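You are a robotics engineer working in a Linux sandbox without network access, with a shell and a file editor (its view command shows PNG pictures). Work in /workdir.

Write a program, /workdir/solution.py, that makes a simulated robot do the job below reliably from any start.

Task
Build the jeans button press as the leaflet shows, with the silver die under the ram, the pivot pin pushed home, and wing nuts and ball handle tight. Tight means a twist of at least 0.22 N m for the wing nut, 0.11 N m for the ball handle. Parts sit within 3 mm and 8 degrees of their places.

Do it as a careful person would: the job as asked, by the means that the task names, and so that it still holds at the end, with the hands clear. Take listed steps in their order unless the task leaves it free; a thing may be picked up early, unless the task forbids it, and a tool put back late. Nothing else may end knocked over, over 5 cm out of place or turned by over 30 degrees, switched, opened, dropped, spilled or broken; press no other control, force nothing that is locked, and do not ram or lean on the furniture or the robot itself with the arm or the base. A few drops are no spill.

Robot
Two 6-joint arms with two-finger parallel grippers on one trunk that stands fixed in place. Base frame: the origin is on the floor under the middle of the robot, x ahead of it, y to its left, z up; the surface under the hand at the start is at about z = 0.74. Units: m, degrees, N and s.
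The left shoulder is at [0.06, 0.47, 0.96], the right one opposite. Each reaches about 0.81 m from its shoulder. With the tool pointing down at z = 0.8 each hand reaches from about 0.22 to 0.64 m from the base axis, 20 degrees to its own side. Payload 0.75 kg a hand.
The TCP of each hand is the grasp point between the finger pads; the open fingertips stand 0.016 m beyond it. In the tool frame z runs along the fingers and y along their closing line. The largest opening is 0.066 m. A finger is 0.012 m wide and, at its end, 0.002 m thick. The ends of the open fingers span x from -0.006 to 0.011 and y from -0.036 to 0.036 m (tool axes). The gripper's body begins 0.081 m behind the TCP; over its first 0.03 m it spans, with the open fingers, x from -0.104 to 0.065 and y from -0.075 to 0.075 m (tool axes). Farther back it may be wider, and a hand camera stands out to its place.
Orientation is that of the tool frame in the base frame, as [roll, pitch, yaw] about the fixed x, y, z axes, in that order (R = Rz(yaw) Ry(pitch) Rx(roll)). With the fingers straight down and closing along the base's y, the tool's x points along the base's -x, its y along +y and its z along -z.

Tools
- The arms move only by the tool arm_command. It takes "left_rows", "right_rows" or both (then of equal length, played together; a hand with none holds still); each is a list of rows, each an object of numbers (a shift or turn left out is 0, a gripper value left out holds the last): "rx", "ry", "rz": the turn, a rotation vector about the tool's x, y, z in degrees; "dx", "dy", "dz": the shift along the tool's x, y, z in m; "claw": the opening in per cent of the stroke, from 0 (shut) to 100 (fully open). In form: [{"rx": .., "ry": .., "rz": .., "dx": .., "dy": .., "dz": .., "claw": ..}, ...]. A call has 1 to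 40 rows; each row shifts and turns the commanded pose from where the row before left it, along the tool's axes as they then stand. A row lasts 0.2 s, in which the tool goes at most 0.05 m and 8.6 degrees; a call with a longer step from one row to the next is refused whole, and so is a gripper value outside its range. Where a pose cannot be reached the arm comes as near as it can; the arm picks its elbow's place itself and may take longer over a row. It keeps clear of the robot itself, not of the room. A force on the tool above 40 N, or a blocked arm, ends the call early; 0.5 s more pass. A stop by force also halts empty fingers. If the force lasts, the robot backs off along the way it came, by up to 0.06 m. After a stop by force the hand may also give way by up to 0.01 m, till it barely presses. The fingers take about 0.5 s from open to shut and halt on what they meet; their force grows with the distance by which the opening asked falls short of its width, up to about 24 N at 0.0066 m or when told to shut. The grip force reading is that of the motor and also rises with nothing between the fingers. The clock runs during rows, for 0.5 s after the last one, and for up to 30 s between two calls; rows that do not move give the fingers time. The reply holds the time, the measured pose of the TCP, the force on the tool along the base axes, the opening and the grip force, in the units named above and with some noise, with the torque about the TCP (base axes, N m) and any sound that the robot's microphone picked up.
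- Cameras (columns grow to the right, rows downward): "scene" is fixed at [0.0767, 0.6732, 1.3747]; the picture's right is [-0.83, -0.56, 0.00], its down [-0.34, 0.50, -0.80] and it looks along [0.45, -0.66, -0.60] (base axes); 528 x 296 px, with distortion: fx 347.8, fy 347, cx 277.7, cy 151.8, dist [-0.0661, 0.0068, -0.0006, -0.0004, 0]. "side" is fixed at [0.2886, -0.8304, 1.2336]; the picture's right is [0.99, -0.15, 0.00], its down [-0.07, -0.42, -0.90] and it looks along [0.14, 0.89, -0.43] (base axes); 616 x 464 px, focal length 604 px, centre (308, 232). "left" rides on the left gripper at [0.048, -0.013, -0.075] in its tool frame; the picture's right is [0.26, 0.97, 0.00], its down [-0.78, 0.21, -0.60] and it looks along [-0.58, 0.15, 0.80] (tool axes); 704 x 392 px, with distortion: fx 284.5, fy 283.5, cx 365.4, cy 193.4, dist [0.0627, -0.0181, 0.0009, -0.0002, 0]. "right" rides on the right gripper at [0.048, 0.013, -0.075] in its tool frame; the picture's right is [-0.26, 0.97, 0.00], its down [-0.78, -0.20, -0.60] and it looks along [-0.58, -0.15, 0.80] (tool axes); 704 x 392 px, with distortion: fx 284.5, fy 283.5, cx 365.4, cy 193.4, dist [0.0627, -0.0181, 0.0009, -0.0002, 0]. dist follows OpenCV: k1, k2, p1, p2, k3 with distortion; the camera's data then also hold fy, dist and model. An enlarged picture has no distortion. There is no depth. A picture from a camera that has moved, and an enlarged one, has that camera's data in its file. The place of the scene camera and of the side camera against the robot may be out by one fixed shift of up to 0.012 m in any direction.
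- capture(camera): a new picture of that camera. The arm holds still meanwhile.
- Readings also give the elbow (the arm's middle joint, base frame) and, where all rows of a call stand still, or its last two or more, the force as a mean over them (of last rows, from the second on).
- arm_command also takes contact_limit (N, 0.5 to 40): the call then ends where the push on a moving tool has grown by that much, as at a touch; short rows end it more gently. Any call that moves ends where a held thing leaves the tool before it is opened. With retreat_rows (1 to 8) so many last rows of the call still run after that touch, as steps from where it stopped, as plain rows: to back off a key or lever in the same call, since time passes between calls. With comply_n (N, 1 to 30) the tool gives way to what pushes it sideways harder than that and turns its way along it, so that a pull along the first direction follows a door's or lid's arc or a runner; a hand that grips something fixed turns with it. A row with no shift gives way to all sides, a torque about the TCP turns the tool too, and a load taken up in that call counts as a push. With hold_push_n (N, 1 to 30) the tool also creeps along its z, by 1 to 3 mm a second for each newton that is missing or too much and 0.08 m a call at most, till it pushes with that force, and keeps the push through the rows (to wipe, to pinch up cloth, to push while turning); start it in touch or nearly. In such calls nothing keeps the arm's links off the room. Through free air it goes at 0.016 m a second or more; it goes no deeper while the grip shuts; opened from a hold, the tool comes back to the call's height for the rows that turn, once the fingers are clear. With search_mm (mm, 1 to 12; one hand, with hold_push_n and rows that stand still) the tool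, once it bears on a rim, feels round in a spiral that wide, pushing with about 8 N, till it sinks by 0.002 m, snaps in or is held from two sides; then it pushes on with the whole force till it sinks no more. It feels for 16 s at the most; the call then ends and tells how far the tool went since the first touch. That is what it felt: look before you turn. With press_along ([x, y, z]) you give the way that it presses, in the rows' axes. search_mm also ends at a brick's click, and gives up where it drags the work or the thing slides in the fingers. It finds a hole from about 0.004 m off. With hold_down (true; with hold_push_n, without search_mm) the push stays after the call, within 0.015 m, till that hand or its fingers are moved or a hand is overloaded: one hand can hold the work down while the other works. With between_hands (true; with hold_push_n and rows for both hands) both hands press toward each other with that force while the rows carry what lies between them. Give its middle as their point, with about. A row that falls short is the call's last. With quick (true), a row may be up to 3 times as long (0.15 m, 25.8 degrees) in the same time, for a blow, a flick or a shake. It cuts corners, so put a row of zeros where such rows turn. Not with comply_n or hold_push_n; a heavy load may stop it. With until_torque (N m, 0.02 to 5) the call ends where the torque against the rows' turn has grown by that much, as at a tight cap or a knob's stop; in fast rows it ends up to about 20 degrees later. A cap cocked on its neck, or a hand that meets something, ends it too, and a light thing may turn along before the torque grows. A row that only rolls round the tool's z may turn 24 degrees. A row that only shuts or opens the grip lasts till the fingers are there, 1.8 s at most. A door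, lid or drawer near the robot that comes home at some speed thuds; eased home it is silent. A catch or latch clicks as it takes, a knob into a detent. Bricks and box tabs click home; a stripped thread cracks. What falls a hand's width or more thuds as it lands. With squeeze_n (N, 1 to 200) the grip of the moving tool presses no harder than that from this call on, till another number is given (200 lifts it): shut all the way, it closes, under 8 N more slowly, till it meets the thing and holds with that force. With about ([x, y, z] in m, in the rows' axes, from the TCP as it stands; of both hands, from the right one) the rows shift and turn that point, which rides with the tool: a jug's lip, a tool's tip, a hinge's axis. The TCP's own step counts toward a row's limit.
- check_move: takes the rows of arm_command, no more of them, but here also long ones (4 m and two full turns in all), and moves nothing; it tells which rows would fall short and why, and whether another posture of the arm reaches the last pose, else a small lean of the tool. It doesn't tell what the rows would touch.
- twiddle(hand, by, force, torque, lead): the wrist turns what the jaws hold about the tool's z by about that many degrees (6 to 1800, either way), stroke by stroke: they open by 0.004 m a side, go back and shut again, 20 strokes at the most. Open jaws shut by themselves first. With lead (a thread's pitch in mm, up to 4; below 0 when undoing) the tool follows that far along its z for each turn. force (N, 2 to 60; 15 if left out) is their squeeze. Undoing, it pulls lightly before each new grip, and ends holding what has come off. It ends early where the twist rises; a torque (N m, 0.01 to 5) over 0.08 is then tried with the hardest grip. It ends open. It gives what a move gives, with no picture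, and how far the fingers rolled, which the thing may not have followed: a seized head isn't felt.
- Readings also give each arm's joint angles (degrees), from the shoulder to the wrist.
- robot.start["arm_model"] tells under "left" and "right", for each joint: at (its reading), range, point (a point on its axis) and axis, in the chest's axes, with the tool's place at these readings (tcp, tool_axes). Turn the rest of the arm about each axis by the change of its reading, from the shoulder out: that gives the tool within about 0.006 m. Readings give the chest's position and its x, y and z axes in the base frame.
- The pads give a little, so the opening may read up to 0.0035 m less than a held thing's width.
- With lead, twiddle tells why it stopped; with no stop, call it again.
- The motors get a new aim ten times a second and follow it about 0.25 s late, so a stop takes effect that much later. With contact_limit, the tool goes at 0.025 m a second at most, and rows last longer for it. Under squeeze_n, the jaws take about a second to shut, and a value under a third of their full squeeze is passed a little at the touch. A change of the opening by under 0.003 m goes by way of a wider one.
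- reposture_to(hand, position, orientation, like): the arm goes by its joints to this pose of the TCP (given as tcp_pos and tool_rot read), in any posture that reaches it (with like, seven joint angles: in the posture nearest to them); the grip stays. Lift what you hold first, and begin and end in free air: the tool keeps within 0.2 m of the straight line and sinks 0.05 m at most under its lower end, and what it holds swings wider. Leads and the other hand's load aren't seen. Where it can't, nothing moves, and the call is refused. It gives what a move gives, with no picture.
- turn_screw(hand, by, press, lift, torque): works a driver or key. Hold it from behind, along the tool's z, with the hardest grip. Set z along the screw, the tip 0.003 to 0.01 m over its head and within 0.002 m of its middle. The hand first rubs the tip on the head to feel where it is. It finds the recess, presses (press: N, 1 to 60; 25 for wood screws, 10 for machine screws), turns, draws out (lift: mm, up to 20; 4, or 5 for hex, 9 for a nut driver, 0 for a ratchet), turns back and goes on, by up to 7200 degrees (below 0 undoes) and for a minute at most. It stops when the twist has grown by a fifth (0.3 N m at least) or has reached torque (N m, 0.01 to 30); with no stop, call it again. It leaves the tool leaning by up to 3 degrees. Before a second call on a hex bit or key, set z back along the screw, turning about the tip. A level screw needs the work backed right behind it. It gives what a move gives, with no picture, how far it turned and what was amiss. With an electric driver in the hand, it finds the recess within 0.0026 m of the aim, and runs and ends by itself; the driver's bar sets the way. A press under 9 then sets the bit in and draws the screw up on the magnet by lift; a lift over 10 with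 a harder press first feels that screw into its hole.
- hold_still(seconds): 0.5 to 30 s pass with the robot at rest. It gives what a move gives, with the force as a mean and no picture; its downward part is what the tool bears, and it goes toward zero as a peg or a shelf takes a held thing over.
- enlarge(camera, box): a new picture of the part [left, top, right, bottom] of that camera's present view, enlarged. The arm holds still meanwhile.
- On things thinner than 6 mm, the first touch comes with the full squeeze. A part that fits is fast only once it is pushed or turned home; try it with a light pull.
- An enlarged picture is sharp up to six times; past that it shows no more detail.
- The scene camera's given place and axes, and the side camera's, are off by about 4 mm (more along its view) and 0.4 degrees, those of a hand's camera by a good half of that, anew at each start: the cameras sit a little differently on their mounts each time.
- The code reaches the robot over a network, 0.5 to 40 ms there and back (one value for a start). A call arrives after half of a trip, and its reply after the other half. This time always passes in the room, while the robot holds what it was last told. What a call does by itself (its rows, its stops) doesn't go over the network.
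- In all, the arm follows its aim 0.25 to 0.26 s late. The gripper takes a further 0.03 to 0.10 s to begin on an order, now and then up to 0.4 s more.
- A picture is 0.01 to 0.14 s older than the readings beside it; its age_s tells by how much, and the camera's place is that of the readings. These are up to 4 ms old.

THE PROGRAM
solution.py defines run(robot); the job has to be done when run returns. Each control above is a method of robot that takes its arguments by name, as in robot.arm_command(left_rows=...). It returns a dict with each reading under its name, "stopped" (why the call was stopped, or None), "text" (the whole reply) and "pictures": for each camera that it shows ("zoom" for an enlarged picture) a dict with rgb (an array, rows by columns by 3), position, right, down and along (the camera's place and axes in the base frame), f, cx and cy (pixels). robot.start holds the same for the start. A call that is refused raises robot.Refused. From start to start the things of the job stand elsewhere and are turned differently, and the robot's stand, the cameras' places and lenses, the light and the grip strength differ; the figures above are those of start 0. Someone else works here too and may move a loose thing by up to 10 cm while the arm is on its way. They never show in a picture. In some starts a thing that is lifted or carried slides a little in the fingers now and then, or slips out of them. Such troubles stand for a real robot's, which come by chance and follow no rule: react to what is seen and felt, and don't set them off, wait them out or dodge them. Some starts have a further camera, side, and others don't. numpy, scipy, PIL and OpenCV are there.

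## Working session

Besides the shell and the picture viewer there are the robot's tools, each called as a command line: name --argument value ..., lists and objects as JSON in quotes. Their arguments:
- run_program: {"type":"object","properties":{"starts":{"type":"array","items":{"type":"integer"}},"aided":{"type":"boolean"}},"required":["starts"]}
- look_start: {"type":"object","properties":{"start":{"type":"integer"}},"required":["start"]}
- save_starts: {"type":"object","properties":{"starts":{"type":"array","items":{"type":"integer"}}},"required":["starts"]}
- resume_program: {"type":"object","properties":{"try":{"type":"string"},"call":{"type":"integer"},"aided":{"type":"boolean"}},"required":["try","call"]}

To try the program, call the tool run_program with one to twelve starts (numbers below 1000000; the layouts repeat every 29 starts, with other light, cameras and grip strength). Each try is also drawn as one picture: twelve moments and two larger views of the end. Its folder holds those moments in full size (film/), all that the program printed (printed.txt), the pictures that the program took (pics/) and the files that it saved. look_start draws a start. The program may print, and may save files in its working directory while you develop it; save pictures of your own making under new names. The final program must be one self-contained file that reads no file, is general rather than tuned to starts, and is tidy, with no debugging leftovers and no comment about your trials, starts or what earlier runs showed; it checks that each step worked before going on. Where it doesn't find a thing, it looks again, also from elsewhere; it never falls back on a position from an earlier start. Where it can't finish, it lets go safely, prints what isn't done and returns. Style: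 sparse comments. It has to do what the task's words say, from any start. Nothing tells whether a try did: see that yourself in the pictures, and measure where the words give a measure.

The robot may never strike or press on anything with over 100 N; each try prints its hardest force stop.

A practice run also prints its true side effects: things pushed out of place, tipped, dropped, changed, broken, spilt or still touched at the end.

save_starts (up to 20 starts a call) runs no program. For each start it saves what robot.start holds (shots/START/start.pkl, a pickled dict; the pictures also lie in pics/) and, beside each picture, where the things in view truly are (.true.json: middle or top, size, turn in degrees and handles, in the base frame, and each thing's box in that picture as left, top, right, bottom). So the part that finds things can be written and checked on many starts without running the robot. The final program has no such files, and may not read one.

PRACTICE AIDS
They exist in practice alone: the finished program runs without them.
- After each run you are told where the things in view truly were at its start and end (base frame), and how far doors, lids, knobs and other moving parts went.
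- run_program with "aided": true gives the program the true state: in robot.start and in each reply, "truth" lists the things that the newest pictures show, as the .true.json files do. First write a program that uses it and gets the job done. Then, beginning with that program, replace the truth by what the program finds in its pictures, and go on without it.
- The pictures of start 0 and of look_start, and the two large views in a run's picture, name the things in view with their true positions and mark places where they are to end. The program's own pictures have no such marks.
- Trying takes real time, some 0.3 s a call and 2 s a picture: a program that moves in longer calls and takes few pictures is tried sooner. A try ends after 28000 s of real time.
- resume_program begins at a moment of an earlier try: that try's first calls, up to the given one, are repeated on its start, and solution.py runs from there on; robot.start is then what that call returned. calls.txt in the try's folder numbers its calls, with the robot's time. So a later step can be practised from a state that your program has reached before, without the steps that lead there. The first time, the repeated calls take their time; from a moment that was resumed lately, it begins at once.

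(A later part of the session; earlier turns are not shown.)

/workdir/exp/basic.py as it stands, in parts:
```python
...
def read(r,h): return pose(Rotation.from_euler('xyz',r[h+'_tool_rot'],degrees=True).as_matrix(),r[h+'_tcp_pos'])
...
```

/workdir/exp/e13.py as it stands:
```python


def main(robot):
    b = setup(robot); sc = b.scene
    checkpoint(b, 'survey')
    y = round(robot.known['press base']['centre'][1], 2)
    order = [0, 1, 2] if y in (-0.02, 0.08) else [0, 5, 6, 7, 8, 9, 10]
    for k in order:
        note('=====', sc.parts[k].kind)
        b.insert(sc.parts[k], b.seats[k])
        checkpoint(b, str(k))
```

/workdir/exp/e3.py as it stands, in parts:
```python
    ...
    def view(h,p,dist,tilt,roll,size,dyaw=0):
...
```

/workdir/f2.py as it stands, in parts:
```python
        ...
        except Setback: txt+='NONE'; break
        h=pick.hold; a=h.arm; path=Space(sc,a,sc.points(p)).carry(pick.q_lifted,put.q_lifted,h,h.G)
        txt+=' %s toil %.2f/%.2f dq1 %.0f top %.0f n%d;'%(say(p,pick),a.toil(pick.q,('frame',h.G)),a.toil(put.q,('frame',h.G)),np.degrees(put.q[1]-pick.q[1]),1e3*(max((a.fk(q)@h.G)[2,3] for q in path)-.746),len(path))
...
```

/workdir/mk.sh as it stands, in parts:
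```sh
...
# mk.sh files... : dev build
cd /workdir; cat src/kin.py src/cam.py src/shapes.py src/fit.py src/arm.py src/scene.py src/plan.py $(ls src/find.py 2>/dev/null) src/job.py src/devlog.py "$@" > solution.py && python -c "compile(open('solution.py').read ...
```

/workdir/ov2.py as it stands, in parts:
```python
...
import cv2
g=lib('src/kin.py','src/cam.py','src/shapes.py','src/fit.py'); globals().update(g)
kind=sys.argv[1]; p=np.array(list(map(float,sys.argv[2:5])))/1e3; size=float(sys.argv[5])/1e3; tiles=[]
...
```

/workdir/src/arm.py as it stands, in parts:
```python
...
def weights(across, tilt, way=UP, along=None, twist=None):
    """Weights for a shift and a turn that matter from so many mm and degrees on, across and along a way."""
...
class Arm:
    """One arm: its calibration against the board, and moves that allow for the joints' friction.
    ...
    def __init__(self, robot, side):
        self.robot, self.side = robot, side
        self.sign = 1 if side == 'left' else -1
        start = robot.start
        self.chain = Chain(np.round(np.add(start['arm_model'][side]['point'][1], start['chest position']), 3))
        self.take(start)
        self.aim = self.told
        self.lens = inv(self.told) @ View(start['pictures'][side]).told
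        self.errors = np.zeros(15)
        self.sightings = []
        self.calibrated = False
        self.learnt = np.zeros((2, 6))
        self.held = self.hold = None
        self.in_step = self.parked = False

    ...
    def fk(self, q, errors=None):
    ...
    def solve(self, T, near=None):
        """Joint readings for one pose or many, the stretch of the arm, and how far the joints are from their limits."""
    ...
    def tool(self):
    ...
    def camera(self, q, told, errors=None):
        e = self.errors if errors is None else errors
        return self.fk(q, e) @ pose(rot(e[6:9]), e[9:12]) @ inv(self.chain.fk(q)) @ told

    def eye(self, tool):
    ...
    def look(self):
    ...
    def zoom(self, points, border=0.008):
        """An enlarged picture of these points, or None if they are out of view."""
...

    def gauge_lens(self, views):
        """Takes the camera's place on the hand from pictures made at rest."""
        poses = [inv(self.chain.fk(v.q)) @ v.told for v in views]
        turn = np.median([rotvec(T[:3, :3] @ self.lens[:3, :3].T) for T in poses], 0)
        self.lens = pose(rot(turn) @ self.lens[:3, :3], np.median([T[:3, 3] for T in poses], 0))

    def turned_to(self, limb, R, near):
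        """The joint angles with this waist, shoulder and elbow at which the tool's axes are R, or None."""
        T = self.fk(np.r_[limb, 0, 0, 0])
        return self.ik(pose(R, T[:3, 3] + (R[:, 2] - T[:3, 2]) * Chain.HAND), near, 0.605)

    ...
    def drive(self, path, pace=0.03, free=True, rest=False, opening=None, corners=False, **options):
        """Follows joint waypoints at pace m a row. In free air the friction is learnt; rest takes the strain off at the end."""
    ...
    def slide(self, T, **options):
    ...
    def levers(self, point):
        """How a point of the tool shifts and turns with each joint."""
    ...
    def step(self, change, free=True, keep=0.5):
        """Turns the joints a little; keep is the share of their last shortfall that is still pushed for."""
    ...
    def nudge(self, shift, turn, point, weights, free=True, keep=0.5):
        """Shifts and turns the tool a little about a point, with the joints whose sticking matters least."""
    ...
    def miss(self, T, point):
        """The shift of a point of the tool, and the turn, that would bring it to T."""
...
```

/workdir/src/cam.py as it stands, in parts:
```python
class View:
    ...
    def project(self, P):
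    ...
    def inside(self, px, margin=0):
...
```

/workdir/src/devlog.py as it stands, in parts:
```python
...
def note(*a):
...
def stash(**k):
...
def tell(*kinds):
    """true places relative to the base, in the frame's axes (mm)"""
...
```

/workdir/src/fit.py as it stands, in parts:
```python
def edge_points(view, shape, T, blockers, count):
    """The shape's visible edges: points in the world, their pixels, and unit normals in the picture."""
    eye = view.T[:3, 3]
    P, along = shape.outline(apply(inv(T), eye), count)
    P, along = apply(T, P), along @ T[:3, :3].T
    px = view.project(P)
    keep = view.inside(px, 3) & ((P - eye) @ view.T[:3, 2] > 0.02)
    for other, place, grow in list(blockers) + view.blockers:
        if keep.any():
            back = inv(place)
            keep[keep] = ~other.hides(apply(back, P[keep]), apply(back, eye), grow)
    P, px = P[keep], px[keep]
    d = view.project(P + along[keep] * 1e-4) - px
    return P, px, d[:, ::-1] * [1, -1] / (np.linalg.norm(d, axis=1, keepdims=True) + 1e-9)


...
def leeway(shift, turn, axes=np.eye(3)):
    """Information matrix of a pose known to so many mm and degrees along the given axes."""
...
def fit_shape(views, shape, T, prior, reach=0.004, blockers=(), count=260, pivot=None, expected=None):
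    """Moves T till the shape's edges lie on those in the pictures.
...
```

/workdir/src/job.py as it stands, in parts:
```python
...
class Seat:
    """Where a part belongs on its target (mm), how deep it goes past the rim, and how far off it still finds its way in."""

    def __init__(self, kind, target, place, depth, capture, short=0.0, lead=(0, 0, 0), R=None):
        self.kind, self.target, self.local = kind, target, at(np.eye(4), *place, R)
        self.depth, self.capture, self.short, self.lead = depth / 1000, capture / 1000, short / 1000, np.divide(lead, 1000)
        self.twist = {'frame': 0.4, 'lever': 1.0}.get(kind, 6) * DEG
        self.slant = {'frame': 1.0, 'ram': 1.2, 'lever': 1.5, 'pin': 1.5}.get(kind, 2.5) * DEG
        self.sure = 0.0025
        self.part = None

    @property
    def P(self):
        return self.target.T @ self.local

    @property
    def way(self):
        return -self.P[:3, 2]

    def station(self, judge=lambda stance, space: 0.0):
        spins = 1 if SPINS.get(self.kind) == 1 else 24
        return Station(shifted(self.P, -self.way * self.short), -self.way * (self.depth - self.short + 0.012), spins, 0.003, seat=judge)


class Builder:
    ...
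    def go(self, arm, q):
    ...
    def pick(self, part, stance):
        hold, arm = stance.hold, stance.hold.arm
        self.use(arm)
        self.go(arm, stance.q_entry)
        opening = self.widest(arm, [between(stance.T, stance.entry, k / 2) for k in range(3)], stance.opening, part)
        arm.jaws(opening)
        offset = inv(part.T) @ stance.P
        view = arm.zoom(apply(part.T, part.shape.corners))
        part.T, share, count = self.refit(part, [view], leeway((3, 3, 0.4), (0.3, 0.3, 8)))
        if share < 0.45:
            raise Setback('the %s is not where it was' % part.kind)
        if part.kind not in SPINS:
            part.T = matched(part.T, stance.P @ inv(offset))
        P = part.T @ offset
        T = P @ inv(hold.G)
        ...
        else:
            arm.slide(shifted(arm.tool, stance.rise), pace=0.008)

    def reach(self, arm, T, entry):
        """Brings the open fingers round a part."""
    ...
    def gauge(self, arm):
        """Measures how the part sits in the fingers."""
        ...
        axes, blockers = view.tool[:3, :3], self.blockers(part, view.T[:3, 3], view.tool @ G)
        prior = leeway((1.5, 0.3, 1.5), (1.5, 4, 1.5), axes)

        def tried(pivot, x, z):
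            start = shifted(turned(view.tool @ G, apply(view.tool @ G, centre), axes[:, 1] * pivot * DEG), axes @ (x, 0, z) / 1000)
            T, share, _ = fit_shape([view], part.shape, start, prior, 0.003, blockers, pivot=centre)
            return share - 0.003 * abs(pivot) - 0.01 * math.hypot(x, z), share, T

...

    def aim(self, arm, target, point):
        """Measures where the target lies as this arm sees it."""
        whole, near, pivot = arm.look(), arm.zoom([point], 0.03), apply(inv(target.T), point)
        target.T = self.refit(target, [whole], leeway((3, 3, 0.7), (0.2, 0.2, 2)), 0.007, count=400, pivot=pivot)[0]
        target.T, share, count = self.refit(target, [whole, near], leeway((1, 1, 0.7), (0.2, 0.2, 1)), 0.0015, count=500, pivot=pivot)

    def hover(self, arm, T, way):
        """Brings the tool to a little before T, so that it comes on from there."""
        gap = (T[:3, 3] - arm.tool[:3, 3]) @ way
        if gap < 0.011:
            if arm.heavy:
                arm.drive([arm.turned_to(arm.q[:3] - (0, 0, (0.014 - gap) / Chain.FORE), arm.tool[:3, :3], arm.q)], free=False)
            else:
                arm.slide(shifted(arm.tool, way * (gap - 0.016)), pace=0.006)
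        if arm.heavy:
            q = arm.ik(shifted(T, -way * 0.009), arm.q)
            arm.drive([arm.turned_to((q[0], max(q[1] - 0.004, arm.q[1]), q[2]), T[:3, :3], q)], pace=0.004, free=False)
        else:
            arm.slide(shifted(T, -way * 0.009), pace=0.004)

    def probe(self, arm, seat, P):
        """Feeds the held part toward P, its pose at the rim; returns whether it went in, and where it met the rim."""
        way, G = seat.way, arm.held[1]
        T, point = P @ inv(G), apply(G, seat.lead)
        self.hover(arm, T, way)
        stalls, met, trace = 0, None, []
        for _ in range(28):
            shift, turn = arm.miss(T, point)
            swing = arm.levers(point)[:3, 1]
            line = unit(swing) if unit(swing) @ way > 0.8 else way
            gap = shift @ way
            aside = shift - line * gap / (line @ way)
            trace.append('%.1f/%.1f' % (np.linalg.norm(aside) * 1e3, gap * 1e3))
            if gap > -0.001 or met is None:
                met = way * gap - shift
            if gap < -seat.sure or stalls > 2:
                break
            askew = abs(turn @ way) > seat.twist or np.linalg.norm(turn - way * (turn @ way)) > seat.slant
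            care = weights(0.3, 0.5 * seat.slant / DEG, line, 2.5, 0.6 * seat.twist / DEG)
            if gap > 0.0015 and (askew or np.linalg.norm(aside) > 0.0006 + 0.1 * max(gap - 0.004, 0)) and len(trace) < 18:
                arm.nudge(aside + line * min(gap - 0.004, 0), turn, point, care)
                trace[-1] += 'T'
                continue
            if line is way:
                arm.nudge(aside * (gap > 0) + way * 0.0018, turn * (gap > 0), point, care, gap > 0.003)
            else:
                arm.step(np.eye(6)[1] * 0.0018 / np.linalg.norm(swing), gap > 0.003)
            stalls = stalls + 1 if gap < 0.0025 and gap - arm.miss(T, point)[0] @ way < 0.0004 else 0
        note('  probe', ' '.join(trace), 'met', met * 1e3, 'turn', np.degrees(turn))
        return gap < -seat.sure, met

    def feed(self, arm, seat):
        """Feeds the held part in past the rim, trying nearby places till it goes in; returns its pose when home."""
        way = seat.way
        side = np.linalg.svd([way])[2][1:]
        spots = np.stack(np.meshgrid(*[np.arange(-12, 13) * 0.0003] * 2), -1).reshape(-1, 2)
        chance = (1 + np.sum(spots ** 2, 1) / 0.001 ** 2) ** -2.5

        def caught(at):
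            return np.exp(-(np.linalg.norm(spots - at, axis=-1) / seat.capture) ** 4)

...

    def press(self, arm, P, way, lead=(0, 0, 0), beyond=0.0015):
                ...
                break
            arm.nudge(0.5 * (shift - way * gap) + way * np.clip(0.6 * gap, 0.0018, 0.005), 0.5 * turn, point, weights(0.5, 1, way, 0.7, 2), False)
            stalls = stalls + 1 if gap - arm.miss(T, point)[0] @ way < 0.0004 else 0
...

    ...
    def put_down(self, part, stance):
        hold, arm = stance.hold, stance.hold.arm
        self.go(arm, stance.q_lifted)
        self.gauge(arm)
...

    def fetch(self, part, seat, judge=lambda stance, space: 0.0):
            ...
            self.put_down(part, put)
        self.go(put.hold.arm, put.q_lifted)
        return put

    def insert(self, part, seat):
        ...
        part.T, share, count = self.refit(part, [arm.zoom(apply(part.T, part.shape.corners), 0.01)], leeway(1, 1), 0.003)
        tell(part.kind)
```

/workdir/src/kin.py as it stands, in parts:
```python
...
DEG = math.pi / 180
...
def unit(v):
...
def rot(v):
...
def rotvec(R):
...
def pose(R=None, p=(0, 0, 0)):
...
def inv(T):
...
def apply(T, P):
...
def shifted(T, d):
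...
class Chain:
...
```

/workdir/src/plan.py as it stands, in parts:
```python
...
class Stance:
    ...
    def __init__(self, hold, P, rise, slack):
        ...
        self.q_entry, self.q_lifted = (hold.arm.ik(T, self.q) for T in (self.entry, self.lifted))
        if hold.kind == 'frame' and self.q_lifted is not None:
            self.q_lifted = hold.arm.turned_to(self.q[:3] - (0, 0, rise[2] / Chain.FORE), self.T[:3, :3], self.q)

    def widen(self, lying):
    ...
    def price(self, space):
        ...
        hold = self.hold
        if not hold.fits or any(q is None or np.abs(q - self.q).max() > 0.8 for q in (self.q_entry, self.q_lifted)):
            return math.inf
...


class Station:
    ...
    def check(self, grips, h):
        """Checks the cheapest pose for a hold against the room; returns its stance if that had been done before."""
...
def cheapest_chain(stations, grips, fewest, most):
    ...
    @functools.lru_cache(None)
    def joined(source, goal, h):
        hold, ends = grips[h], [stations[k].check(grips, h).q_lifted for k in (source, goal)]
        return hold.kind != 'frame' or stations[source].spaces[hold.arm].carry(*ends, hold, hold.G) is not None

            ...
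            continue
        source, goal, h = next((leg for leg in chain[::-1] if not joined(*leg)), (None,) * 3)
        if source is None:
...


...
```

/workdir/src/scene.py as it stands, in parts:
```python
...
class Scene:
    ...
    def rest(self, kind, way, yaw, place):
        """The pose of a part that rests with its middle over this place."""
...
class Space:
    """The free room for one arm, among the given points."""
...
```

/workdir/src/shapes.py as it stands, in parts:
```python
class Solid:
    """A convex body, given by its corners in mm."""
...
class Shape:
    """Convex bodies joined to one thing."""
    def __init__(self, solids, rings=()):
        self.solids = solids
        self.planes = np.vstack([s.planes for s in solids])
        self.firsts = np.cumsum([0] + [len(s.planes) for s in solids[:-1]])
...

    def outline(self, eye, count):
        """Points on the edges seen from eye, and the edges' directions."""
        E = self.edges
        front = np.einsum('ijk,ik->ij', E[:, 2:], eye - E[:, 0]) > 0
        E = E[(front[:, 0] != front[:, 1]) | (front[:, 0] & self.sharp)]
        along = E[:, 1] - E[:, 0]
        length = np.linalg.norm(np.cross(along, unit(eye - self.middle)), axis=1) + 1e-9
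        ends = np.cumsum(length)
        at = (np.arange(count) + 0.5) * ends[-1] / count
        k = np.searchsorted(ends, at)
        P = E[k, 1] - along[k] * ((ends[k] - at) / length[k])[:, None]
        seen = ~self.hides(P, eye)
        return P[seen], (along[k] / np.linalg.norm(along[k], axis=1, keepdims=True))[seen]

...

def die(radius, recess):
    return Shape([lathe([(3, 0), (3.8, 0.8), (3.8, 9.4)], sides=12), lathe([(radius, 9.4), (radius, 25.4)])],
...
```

```bash
cd /workdir
python - <<'EOF'
s=open('src/arm.py').read()
s=s.replace('''        self.errors = np.zeros(15)
''','''        self.bias, self.errors = np.zeros(6), np.zeros(15)
''')
s=s.replace("@ inv(self.chain.fk(q)) @ told\n","@ inv(self.chain.fk(q)) @ nudge(told, -self.bias)\n")
a=s.index("    def gauge_lens"); b=s.index("    def turned_to")
s=s[:a]+'''    def gauge_lens(self, views):
        """Takes the camera's place on the hand, and the bias of its readings, from pictures made at rest."""
        due = [self.chain.fk(view.q) @ self.lens for view in views]
        A = np.vstack([np.hstack([T[:3, :3], np.eye(3)]) for T in due] + [0.3 * np.eye(6)])
        misses = [np.column_stack([view.told[:3, 3] - T[:3, 3], rotvec(view.told[:3, :3] @ T[:3, :3].T)]) for view, T in zip(views, due)]
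        x = np.linalg.lstsq(A, np.vstack(misses + [np.zeros((6, 2))]), rcond=None)[0]
        self.lens, self.bias = self.lens @ pose(rot(x[:3, 1]), x[:3, 0]), x[3:].T.ravel()

'''+s[b:]
open('src/arm.py','w').write(s)

s=open('src/shapes.py').read()
s=s.replace("        self.solids = solids\n","        self.solids, self.rings = solids, list(rings)\n")
a=s.index("    def outline(self"); b=s.index("    @property\n    def skin")
s=s[:a]+'''    def outline(self, eye, count):
        """Points on the edges that face eye, and the edges' directions."""
        E = self.edges
        front = np.einsum('ijk,ik->ij', E[:, 2:], eye - E[:, 0]) > 0
        E = E[(front[:, 0] != front[:, 1]) | (front[:, 0] & self.sharp)]
        along = E[:, 1] - E[:, 0]
        length = np.linalg.norm(np.cross(along, unit(eye - self.middle)), axis=1) + 1e-9
        ends = np.cumsum(length)
        at = (np.arange(count) + 0.5) * ends[-1] / count
        k = np.searchsorted(ends, at)
        return E[k, 1] - along[k] * ((ends[k] - at) / length[k])[:, None], along[k] / np.linalg.norm(along[k], axis=1, keepdims=True)

'''+s[b:]
s=s.replace('''def die(radius''','''def joined(members):
    """One shape made of several, each with its pose."""
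    return Shape([Solid(apply(T, solid.corners) * 1000) for shape, T in members for solid in shape.solids],
                 [np.hstack([apply(T, edges[:, :2]), edges[:, 2:] @ T[:3, :3].T]) for shape, T in members for edges in shape.rings])


def die(radius''')
open('src/shapes.py','w').write(s)

s=open('src/fit.py').read()
a=s.index("    P, along = shape.outline("); b=s.index("        if keep.any():")
s=s[:a]+'''    P, along = shape.outline(apply(inv(T), eye), count * (8 if shape.radius > 0.06 else 1))
    P, along = apply(T, P), along @ T[:3, :3].T
    px = view.project(P)
    keep = view.inside(px, 3) & ((P - eye) @ view.T[:3, 2] > 0.02)
    keep &= np.diff(np.floor(np.cumsum(keep) * min(1, count / (keep.sum() + 1e-9))), prepend=0) > 0
    for other, place, grow in [(shape, T, -0.0002)] + list(blockers) + view.blockers:
'''+s[b:]
open('src/fit.py','w').write(s)

s=open('src/plan.py').read()
s=s.replace('''        if hold.kind == 'frame' and self.q_lifted is not None:
            self.q_lifted = hold.arm.turned_to(self.q[:3] - (0, 0, rise[2] / Chain.FORE), self.T[:3, :3], self.q)
''','''        self.q_over = self.q_lifted
        if hold.kind == 'frame' and self.q_lifted is not None:
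            self.q_lifted, self.q_over = (hold.arm.turned_to(self.q[:3] - (0, lean, rise[2] / Chain.FORE - 1.2 * lean), self.T[:3, :3], self.q)
                                          for lean in (0, 2 * DEG))
''').replace("for q in (self.q_entry, self.q_lifted)):","for q in (self.q_entry, self.q_lifted, self.q_over)):")
s=s.replace('''        hold, ends = grips[h], [stations[k].check(grips, h).q_lifted for k in (source, goal)]
''','''        hold, ends = grips[h], (stations[source].check(grips, h).q_lifted, stations[goal].check(grips, h).q_over)
''').replace("def joined(source","def linked(source").replace("not joined(*leg)","not linked(*leg)")
open('src/plan.py','w').write(s)

s=open('src/job.py').read()
s=s.replace("self.go(arm, stance.q_lifted)","self.go(arm, stance.q_over)").replace("self.go(put.hold.arm, put.q_lifted)","self.go(put.hold.arm, put.q_over)")
s=s.replace('''            arm.slide(shifted(arm.tool, stance.rise), pace=0.008)
''','''            arm.slide(shifted(arm.tool, stance.rise), pace=0.008)
        self.gauge(arm)
''')
a=s.index("        prior = leeway((1.5, 0.3, 1.5)"); b=s.index("        def tried(")
s=s[:a]+'''        prior = leeway((1, 0.3, 0.7), (1, 1.5, 1), axes)
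        if len(edge_points(view, part.shape, view.tool @ G, blockers, 260)[0]) < 0.7 * len(edge_points(view, part.shape, view.tool @ G, (), 260)[0]):
            note('  gauge: hidden')
            return

'''+s[b:]
s=s.replace("share - 0.003 * abs(pivot)","share - 0.008 * abs(pivot) ** 0.8")
a=s.index("    def aim(self"); b=s.index("    def probe(")
s=s[:a]+'''    def aim(self, arm, target, point):
        """Measures where the press and the target on it lie as this arm sees them."""
        views = [view for view in (arm.look(), arm.zoom([point], 0.03)) if view]
        base, held = self.scene.base, [(arm.held[0].shape, views[0].tool @ arm.held[1], 0.0005)] if arm.held else []
        built = [base] + [part for part in self.scene.parts if part.built]
        shape, pivot = joined([(part.shape, inv(base.T) @ part.T) for part in built]), apply(inv(base.T), point)
        T = fit_shape(views[:1], shape, base.T, leeway((3, 3, 0.7), (0.2, 0.2, 2)), 0.007, held, 500, pivot)[0]
        T, share, count = fit_shape(views, shape, T, leeway((1, 1, 0.7), (0.2, 0.2, 1)), 0.0015, held, 500, pivot)
        change = T @ inv(base.T)
        note('  aim', (apply(change, point) - point) * 1e3, np.degrees(rotvec(change[:3, :3])), share, count)
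        for part in built:
            part.T = change @ part.T
        others = held + [(part.shape, part.T, -0.0002) for part in built if part is not target]
        pivot = apply(inv(target.T), point)
        T, share, count = fit_shape(views, target.shape, target.T, leeway(0.4, (0.15, 0.15, 0.4)), 0.001, others, 500, pivot)
        note('  aim', target.kind, (apply(T, pivot) - point) * 1e3, np.degrees(rotvec(T[:3, :3] @ target.T[:3, :3].T)), share, count)
        stash(kind=target.kind, T0=target.T, T=T, views=[(v.T, v.n) for v in views])
        target.T = T

    def hover(self, arm, T, way):
        """Brings the tool to a little before T, so that it comes on from there."""
        gap = (T[:3, 3] - arm.tool[:3, 3]) @ way
        if arm.heavy:
            if gap < 0.008:
                arm.drive([arm.turned_to(arm.q[:3] - (0, 0, (0.013 - gap) / Chain.FORE), arm.tool[:3, :3], arm.q)])
            return
        if gap < 0.011:
            arm.slide(shifted(arm.tool, way * (gap - 0.016)), pace=0.006)
        arm.slide(shifted(T, -way * 0.009), pace=0.004)

'''+s[b:]
a=s.index("    def probe("); b=s.index("    def feed(")
s=s[:a]+'''    def probe(self, arm, seat, P):
        """Feeds the held part toward P, its pose at the rim; returns whether it went in, and where it met the rim."""
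        way, G = seat.way, arm.held[1]
        T, point = P @ inv(G), apply(G, seat.lead)
        self.hover(arm, T, way)
        side = np.linalg.svd([way])[2][1:]
        stalls, fixes, met, trace = 0, 0, None, []
        for _ in range(45):
            shift, turn = arm.miss(T, point)
            swing = arm.levers(point)[:3, 1]
            line = unit(swing) if unit(swing) @ way > 0.8 else way
            gap = shift @ way
            aside = shift - line * gap / (line @ way)
            trace.append('%.1f/%.1f' % (np.linalg.norm(aside) * 1e3, gap * 1e3))
            if stalls < 3 and (gap > -0.001 or met is None):
                met = way * gap - shift
            if gap < -seat.sure or stalls > 8:
                break
            askew = abs(turn @ way) > seat.twist or np.linalg.norm(turn - way * (turn @ way)) > seat.slant
            care = weights(0.3, 0.5 * seat.slant / DEG, line, 2.5, 0.6 * seat.twist / DEG)
            if gap > 0.0015 and fixes < 14 and (askew or np.linalg.norm(aside) > 0.0006 + 0.1 * max(gap - 0.004, 0)):
                arm.nudge(aside + line * min(gap - 0.004, 0), turn, point, care)
                fixes += 1
                trace[-1] += 'T'
                continue
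            push = np.eye(6)[1] * 0.0018 / np.linalg.norm(swing)
            if stalls > 2:
                sway = 0.002 * np.array([math.cos(2.4 * stalls), math.sin(2.4 * stalls)]) @ side + way * gap - shift - met
                J = arm.levers(point)[:3] * (1, line is way, line is way, 1, 1, 0)
                change = J.T @ np.linalg.solve(J @ J.T + 1e-3 * np.eye(3), sway + way * 0.0018 * (line is way))
                arm.step(change + push * (line is not way), False)
                trace[-1] += 'W'
            elif line is way:
                arm.nudge(aside * (gap > 0) + way * 0.0018, turn * (gap > 0), point, care, gap > 0.003)
            else:
                arm.step(push, gap > 0.003)
            gain = gap - arm.miss(T, point)[0] @ way
            stalls = stalls + 1 if stalls > 2 or (gap < 0.0025 and gain < 0.0004) else 0
        note('  probe', ' '.join(trace), 'met', met * 1e3, 'turn', np.degrees(turn))
        return gap < -seat.sure, met

'''+s[b:]
s=s.replace("weights(0.5, 1, way, 0.7, 2), False)","weights(0.5, 1, way, 0.7, 2), False, 0.75)")
s=s.replace('''        tell(part.kind)
''','''        part.built = True
        tell(part.kind)
''')
s=s.replace("sway = 0.002 * np.array([math.cos(2.4 * stalls), math.sin(2.4 * stalls)]) @ side + way * gap - shift - met","sway = 0.002 * np.array([math.cos(2.4 * stalls), math.sin(2.4 * stalls)]) @ side + shift - way * gap")
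open('src/job.py','w').write(s)
EOF
sed -i 's/pick.q_lifted,put.q_lifted/pick.q_lifted,put.q_over/' f2.py; ./mk.sh exp/aided.py exp/e13.py; timeout 550 python f2.py 3 4 6 8 10 12 13 14 15 19
```

```text
3  r1:70- toil 1.09/1.34 dq1 17 top 146 n45; 3.4
4  r0:0+ toil 1.07/1.10 dq1 3 top 77 n25; 0.8
6  r0:-40+ toil 1.19/0.99 dq1 6 top 56 n31; r0:50+ toil 0.87/1.28 dq1 26 top 78 n74; 3.5
8  r0:-10+ toil 1.08/1.08 dq1 3 top 57 n13; r0:40+ toil 1.02/1.23 dq1 11 top 77 n74; 7.9
10  r1:-60- toil 1.23/1.17 dq1 8 top 57 n14; r0:-40- toil 1.12/0.91 dq1 4 top 54 n31; r0:50+ toil 0.78/1.22 dq1 26 top 76 n74; 32.6
12  r0:-10- toil 0.87/1.06 dq1 15 top 55 n65; r1:70+ toil 0.91/1.33 dq1 34 top 146 n62; 4.6
13  r0:30+ toil 1.01/1.04 dq1 2 top 72 n26; 0.6
14  r1:40+ toil 1.07/1.23 dq1 5 top 77 n60; 0.7
15  r0:-30- toil 0.97/1.04 dq1 10 top 74 n72; r1:70+ toil 0.91/1.33 dq1 34 top 146 n62; 5.5
19  r0:-40- toil 1.04/0.91 dq1 2 top 50 n69; r0:40+ toil 0.93/1.23 dq1 12 top 145 n38; 3.3
```

run_program --starts '[0,2,13,7]' --aided true

```text
start 0: the program ran to its end; ended at 353 s after 443 calls; force stops 0; side effects: press frame is still touched; picture: runs/023_start0/film.png
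truly, at the start (base frame, m): press frame middle [0.456, -0.292, 0.831], turned 91.0 degrees; washer middle [0.322, 0.075, 0.755], turned -90.0 degrees; washer middle [0.322, 0.025, 0.755], turned -90.0 degrees; button die middle [0.568, 0.231, 0.759], turned 135.0 degrees; rivet die middle [0.408, 0.153, 0.759], turned 6.0 degrees; eyelet die middle [0.286, -0.073, 0.759], turned -98.0 degrees; return spring middle [0.535, 0.317, 0.759], turned 120.0 degrees; press ram middle [0.35, 0.357, 0.783], turned 77.0 degrees; press lever middle [0.614, -0.109, 0.756], turned -105.0 degrees; pivot pin middle [0.378, -0.21, 0.754], turned -90.0 degrees; wing nut middle [0.329, 0.139, 0.755], turned 107.0 degrees; wing nut middle [0.581, 0.037, 0.755], turned 42.0 degrees; ball handle middle [0.613, -0.348, 0.763], turned 122.0 degrees; press base middle [0.479, -0.02, 0.765], turned -90.0 degrees; grey project board middle [0.482, -0.02, 0.758], turned -90.0 degrees
truly, at the end (base frame, m): press frame middle [0.497, -0.019, 0.882], turned -90.0 degrees; washer middle [0.322, 0.075, 0.755], turned -90.0 degrees; washer middle [0.322, 0.025, 0.755], turned -90.0 degrees; button die middle [0.568, 0.231, 0.759], turned 135.0 degrees; rivet die middle [0.408, 0.153, 0.759], turned 6.0 degrees; eyelet die middle [0.286, -0.073, 0.759], turned -98.0 degrees; return spring middle [0.535, 0.317, 0.759], turned 121.0 degrees; press ram middle [0.35, 0.357, 0.783], turned 77.0 degrees; press lever middle [0.614, -0.109, 0.756], turned -105.0 degrees; pivot pin middle [0.378, -0.21, 0.754], turned -90.0 degrees; wing nut middle [0.329, 0.139, 0.755], turned 107.0 degrees; wing nut middle [0.581, 0.037, 0.755], turned 42.0 degrees; ball handle middle [0.613, -0.348, 0.763],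 turned 122.0 degrees; press base middle [0.479, -0.02, 0.765], turned -90.0 degrees; grey project board middle [0.482, -0.02, 0.758], turned -90.0 degrees; button press leaflet middle [0.815, 0.003, 0.873], turned -91.0 degrees
Traceback (most recent call last):
  File "solution.py", line 1648, in run
    try: main(ROBOT)
         ~~~~^^^^^^^
  File "solution.py", line 1710, in main
    b.insert(sc.parts[k], b.seats[k])
    ~~~~~~~~^^^^^^^^^^^^^^^^^^^^^^^^^
  File "solution.py", line 1556, in insert
    P = self.feed(arm, seat)
  File "solution.py", line 1506, in feed
    raise Setback('the %s does not go in' % seat.kind)
<run_path>.Setback: the frame does not go in

start 2: the program ran to its end; ended at 464 s after 371 calls; force stops 0; side effects: none; picture: runs/023_start2/film.png
truly, at the start (base frame, m): press frame middle [0.593, -0.29, 0.831], turned 164.0 degrees; washer middle [0.322, 0.125, 0.755], turned -90.0 degrees; washer middle [0.322, 0.075, 0.755], turned -90.0 degrees; button die middle [0.504, 0.226, 0.759], turned 164.0 degrees; rivet die middle [0.329, 0.285, 0.759], turned -59.0 degrees; eyelet die middle [0.278, 0.059, 0.759], turned 173.0 degrees; return spring middle [0.565, 0.152, 0.759], turned -71.0 degrees; press ram middle [0.57, -0.096, 0.789], turned 41.0 degrees; press lever middle [0.384, 0.028, 0.756], turned -90.0 degrees; pivot pin middle [0.378, -0.16, 0.754], turned -90.0 degrees; wing nut middle [0.351, 0.209, 0.755], turned 70.0 degrees; wing nut middle [0.306, -0.248, 0.755], turned 68.0 degrees; ball handle middle [0.317, -0.303, 0.763], turned -42.0 degrees; press base middle [0.479, 0.03, 0.765], turned -90.0 degrees; grey project board middle [0.482, 0.03, 0.758], turned -90.0 degrees
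truly, at the end (base frame, m): press frame middle [0.493, 0.026, 0.851], turned -90.0 degrees; washer middle [0.322, 0.125, 0.755], turned -90.0 degrees; washer middle [0.322, 0.075, 0.755], turned -90.0 degrees; button die middle [0.492, 0.056, 0.779], turned -91.0 degrees; rivet die middle [0.444, 0.075, 0.769], turned 165.0 degrees; eyelet die middle [0.444, 0.016, 0.769], turned 59.0 degrees; return spring middle [0.493, 0.056, 0.889], turned -87.0 degrees; press ram middle [0.493, 0.056, 0.871], turned -33.0 degrees; press lever middle [0.494, 0.064, 0.924], turned -91.0 degrees; pivot pin middle [0.378, -0.16, 0.754], turned -90.0 degrees; wing nut middle [0.351, 0.209, 0.755], turned 70.0 degrees; wing nut middle [0.306, -0.248, 0.755], turned 68.0 degrees; ball handle middle [0.317, -0.303, 0.763], turned -42.0 degrees; press base middle [0.479, 0.03, 0.765], turned -90.0 degrees; grey project board middle [0.482, 0.03, 0.758], turned -90.0 degrees; button press leaflet middle [0.813, 0.014, 0.873], turned -92.0 degrees

start 13: the program ran to its end; ended at 334 s after 238 calls; force stops 0; side effects: none; picture: runs/023_start13/film.png
truly, at the start (base frame, m): press frame middle [0.591, -0.372, 0.831], turned -92.0 degrees; washer middle [0.322, -0.025, 0.755], turned -90.0 degrees; washer middle [0.322, -0.075, 0.755], turned -90.0 degrees; button die middle [0.396, 0.01, 0.759], turned 26.0 degrees; rivet die middle [0.383, 0.089, 0.759], turned 146.0 degrees; eyelet die middle [0.531, 0.245, 0.753], turned 112.0 degrees; return spring middle [0.581, 0.168, 0.759], turned -15.0 degrees; press ram middle [0.409, 0.267, 0.749], turned -1.0 degrees; press lever middle [0.384, -0.122, 0.756], turned -90.0 degrees; pivot pin middle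 [0.378, -0.31, 0.754], turned -90.0 degrees; wing nut middle [0.536, 0.116, 0.755], turned 176.0 degrees; wing nut middle [0.3, -0.296, 0.755], turned -42.0 degrees; ball handle middle [0.31, -0.205, 0.763], turned 41.0 degrees; press base middle [0.479, -0.12, 0.765], turned -90.0 degrees; grey project board middle [0.482, -0.12, 0.758], turned -90.0 degrees
truly, at the end (base frame, m): press frame middle [0.492, -0.125, 0.851], turned -91.0 degrees; washer middle [0.32, -0.025, 0.755], turned -89.0 degrees; washer middle [0.322, -0.075, 0.755], turned -90.0 degrees; button die middle [0.492, -0.096, 0.779], turned -16.0 degrees; rivet die middle [0.445, -0.074, 0.769], turned 105.0 degrees; eyelet die middle [0.444, -0.134, 0.769], turned 170.0 degrees; return spring middle [0.493, -0.097, 0.891], turned -2.0 degrees; press ram middle [0.409, 0.267, 0.749], turned -1.0 degrees; press lever middle [0.384, -0.122, 0.756], turned -90.0 degrees; pivot pin middle [0.378, -0.31, 0.754], turned -90.0 degrees; wing nut middle [0.536, 0.116, 0.755], turned 176.0 degrees; wing nut middle [0.3, -0.296, 0.755], turned -42.0 degrees; ball handle middle [0.31, -0.205, 0.763], turned 41.0 degrees; grey project board middle [0.482, -0.12, 0.758], turned -90.0 degrees; press base middle [0.479, -0.12, 0.765], turned -90.0 degrees
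Traceback (most recent call last):
  File "solution.py", line 1648, in run
    try: main(ROBOT)
         ~~~~^^^^^^^
  File "solution.py", line 1710, in main
    b.insert(sc.parts[k], b.seats[k])
    ~~~~~~~~^^^^^^^^^^^^^^^^^^^^^^^^^
  File "solution.py", line 1554, in insert
    put = self.fetch(part, seat)
  File "solution.py", line 1546, in fetch
    self.pick(part, pick)
    ~~~~~~~~~^^^^^^^^^^^^
  File "solution.py", line 1361, in pick
    raise Setback('the %s is not where it was' % part.kind)
<run_path>.Setback: the ram is not where it was

start 7: the program ran to its end; ended at 249 s after 209 calls; force stops 0; side effects: none; picture: runs/023_start7/film.png
truly, at the start (base frame, m): press frame middle [0.475, -0.242, 0.831], turned 151.0 degrees; washer middle [0.272, 0.175, 0.755], turned -90.0 degrees; button die middle [0.46, 0.243, 0.759], turned -143.0 degrees; rivet die middle [0.289, 0.383, 0.759], turned 171.0 degrees; eyelet die middle [0.559, 0.313, 0.759], turned 77.0 degrees; return spring middle [0.605, 0.268, 0.759], turned -88.0 degrees; press ram middle [0.577, 0.11, 0.789], turned 12.0 degrees; press lever middle [0.458, -0.071, 0.756], turned -178.0 degrees; pivot pin middle [0.328, -0.11, 0.754], turned -90.0 degrees; wing nut middle [0.362, 0.244, 0.755], turned -54.0 degrees; wing nut middle [0.568, -0.008, 0.755], turned 127.0 degrees; ball handle middle [0.314, -0.31, 0.757], turned 38.0 degrees; press base middle [0.429, 0.08, 0.765], turned -90.0 degrees; grey project board middle [0.432, 0.08, 0.758], turned -90.0 degrees; button press leaflet middle [0.773, 0.079, 0.873], turned -94.0 degrees
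truly, at the end (base frame, m): press frame middle [0.442, 0.076, 0.851], turned -89.0 degrees; washer middle [0.443, -0.01, 0.777], turned 30.0 degrees; button die middle [0.46, 0.243, 0.759], turned -143.0 degrees; rivet die middle [0.289, 0.383, 0.759], turned 171.0 degrees; eyelet die middle [0.559, 0.313, 0.759], turned 77.0 degrees; return spring middle [0.605, 0.268, 0.759], turned -88.0 degrees; press ram middle [0.577, 0.11, 0.789], turned 12.0 degrees; press lever middle [0.458, -0.071, 0.756], turned -178.0 degrees; pivot pin middle [0.328, -0.11, 0.754], turned -90.0 degrees; wing nut middle [0.362, 0.244, 0.755], turned -54.0 degrees; wing nut middle [0.568, -0.008, 0.755], turned 127.0 degrees; ball handle middle [0.314, -0.31, 0.757], turned 38.0 degrees; press base middle [0.43, 0.08, 0.765], turned -89.0 degrees; grey project board middle [0.432, 0.08, 0.758], turned -90.0 degrees; button press leaflet middle [0.773, 0.079, 0.873], turned -94.0 degrees
```

```bash
cd /workdir && ls && wc -l src/*.py && cat mk.sh
```

```text
an1.py
an2.py
an3.py
an4.py
an5.py
an6.py
c1.py
c2.py
c3.py
c4.py
d1.py
d2.py
exp
exp_old
f1.py
f2.py
f3.py
j1.py
j2.py
j3.py
k1.py
k2.py
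k3.py
k4.py
k5.py
lay.py
lg.py
m2.py
m3.py
m4.py
m5.py
m6.py
m7.py
meas.py
mk.sh
mont.py
ov.py
ov2.py
p1.py
p2.py
p3.py
pics
plot.py
runs
shots
solution.py
src
start0
tmp
tools.py
  322 src/arm.py
  159 src/cam.py
   89 src/devlog.py
   83 src/fit.py
  308 src/job.py
  128 src/kin.py
  217 src/plan.py
  196 src/scene.py
  149 src/shapes.py
 1651 total
#!/bin/sh
# mk.sh files... : dev build
cd /workdir; cat src/kin.py src/cam.py src/shapes.py src/fit.py src/arm.py src/scene.py src/plan.py $(ls src/find.py 2>/dev/null) src/job.py src/devlog.py "$@" > solution.py && python -c "compile(open('solution.py').read(),'s','exec')"
```

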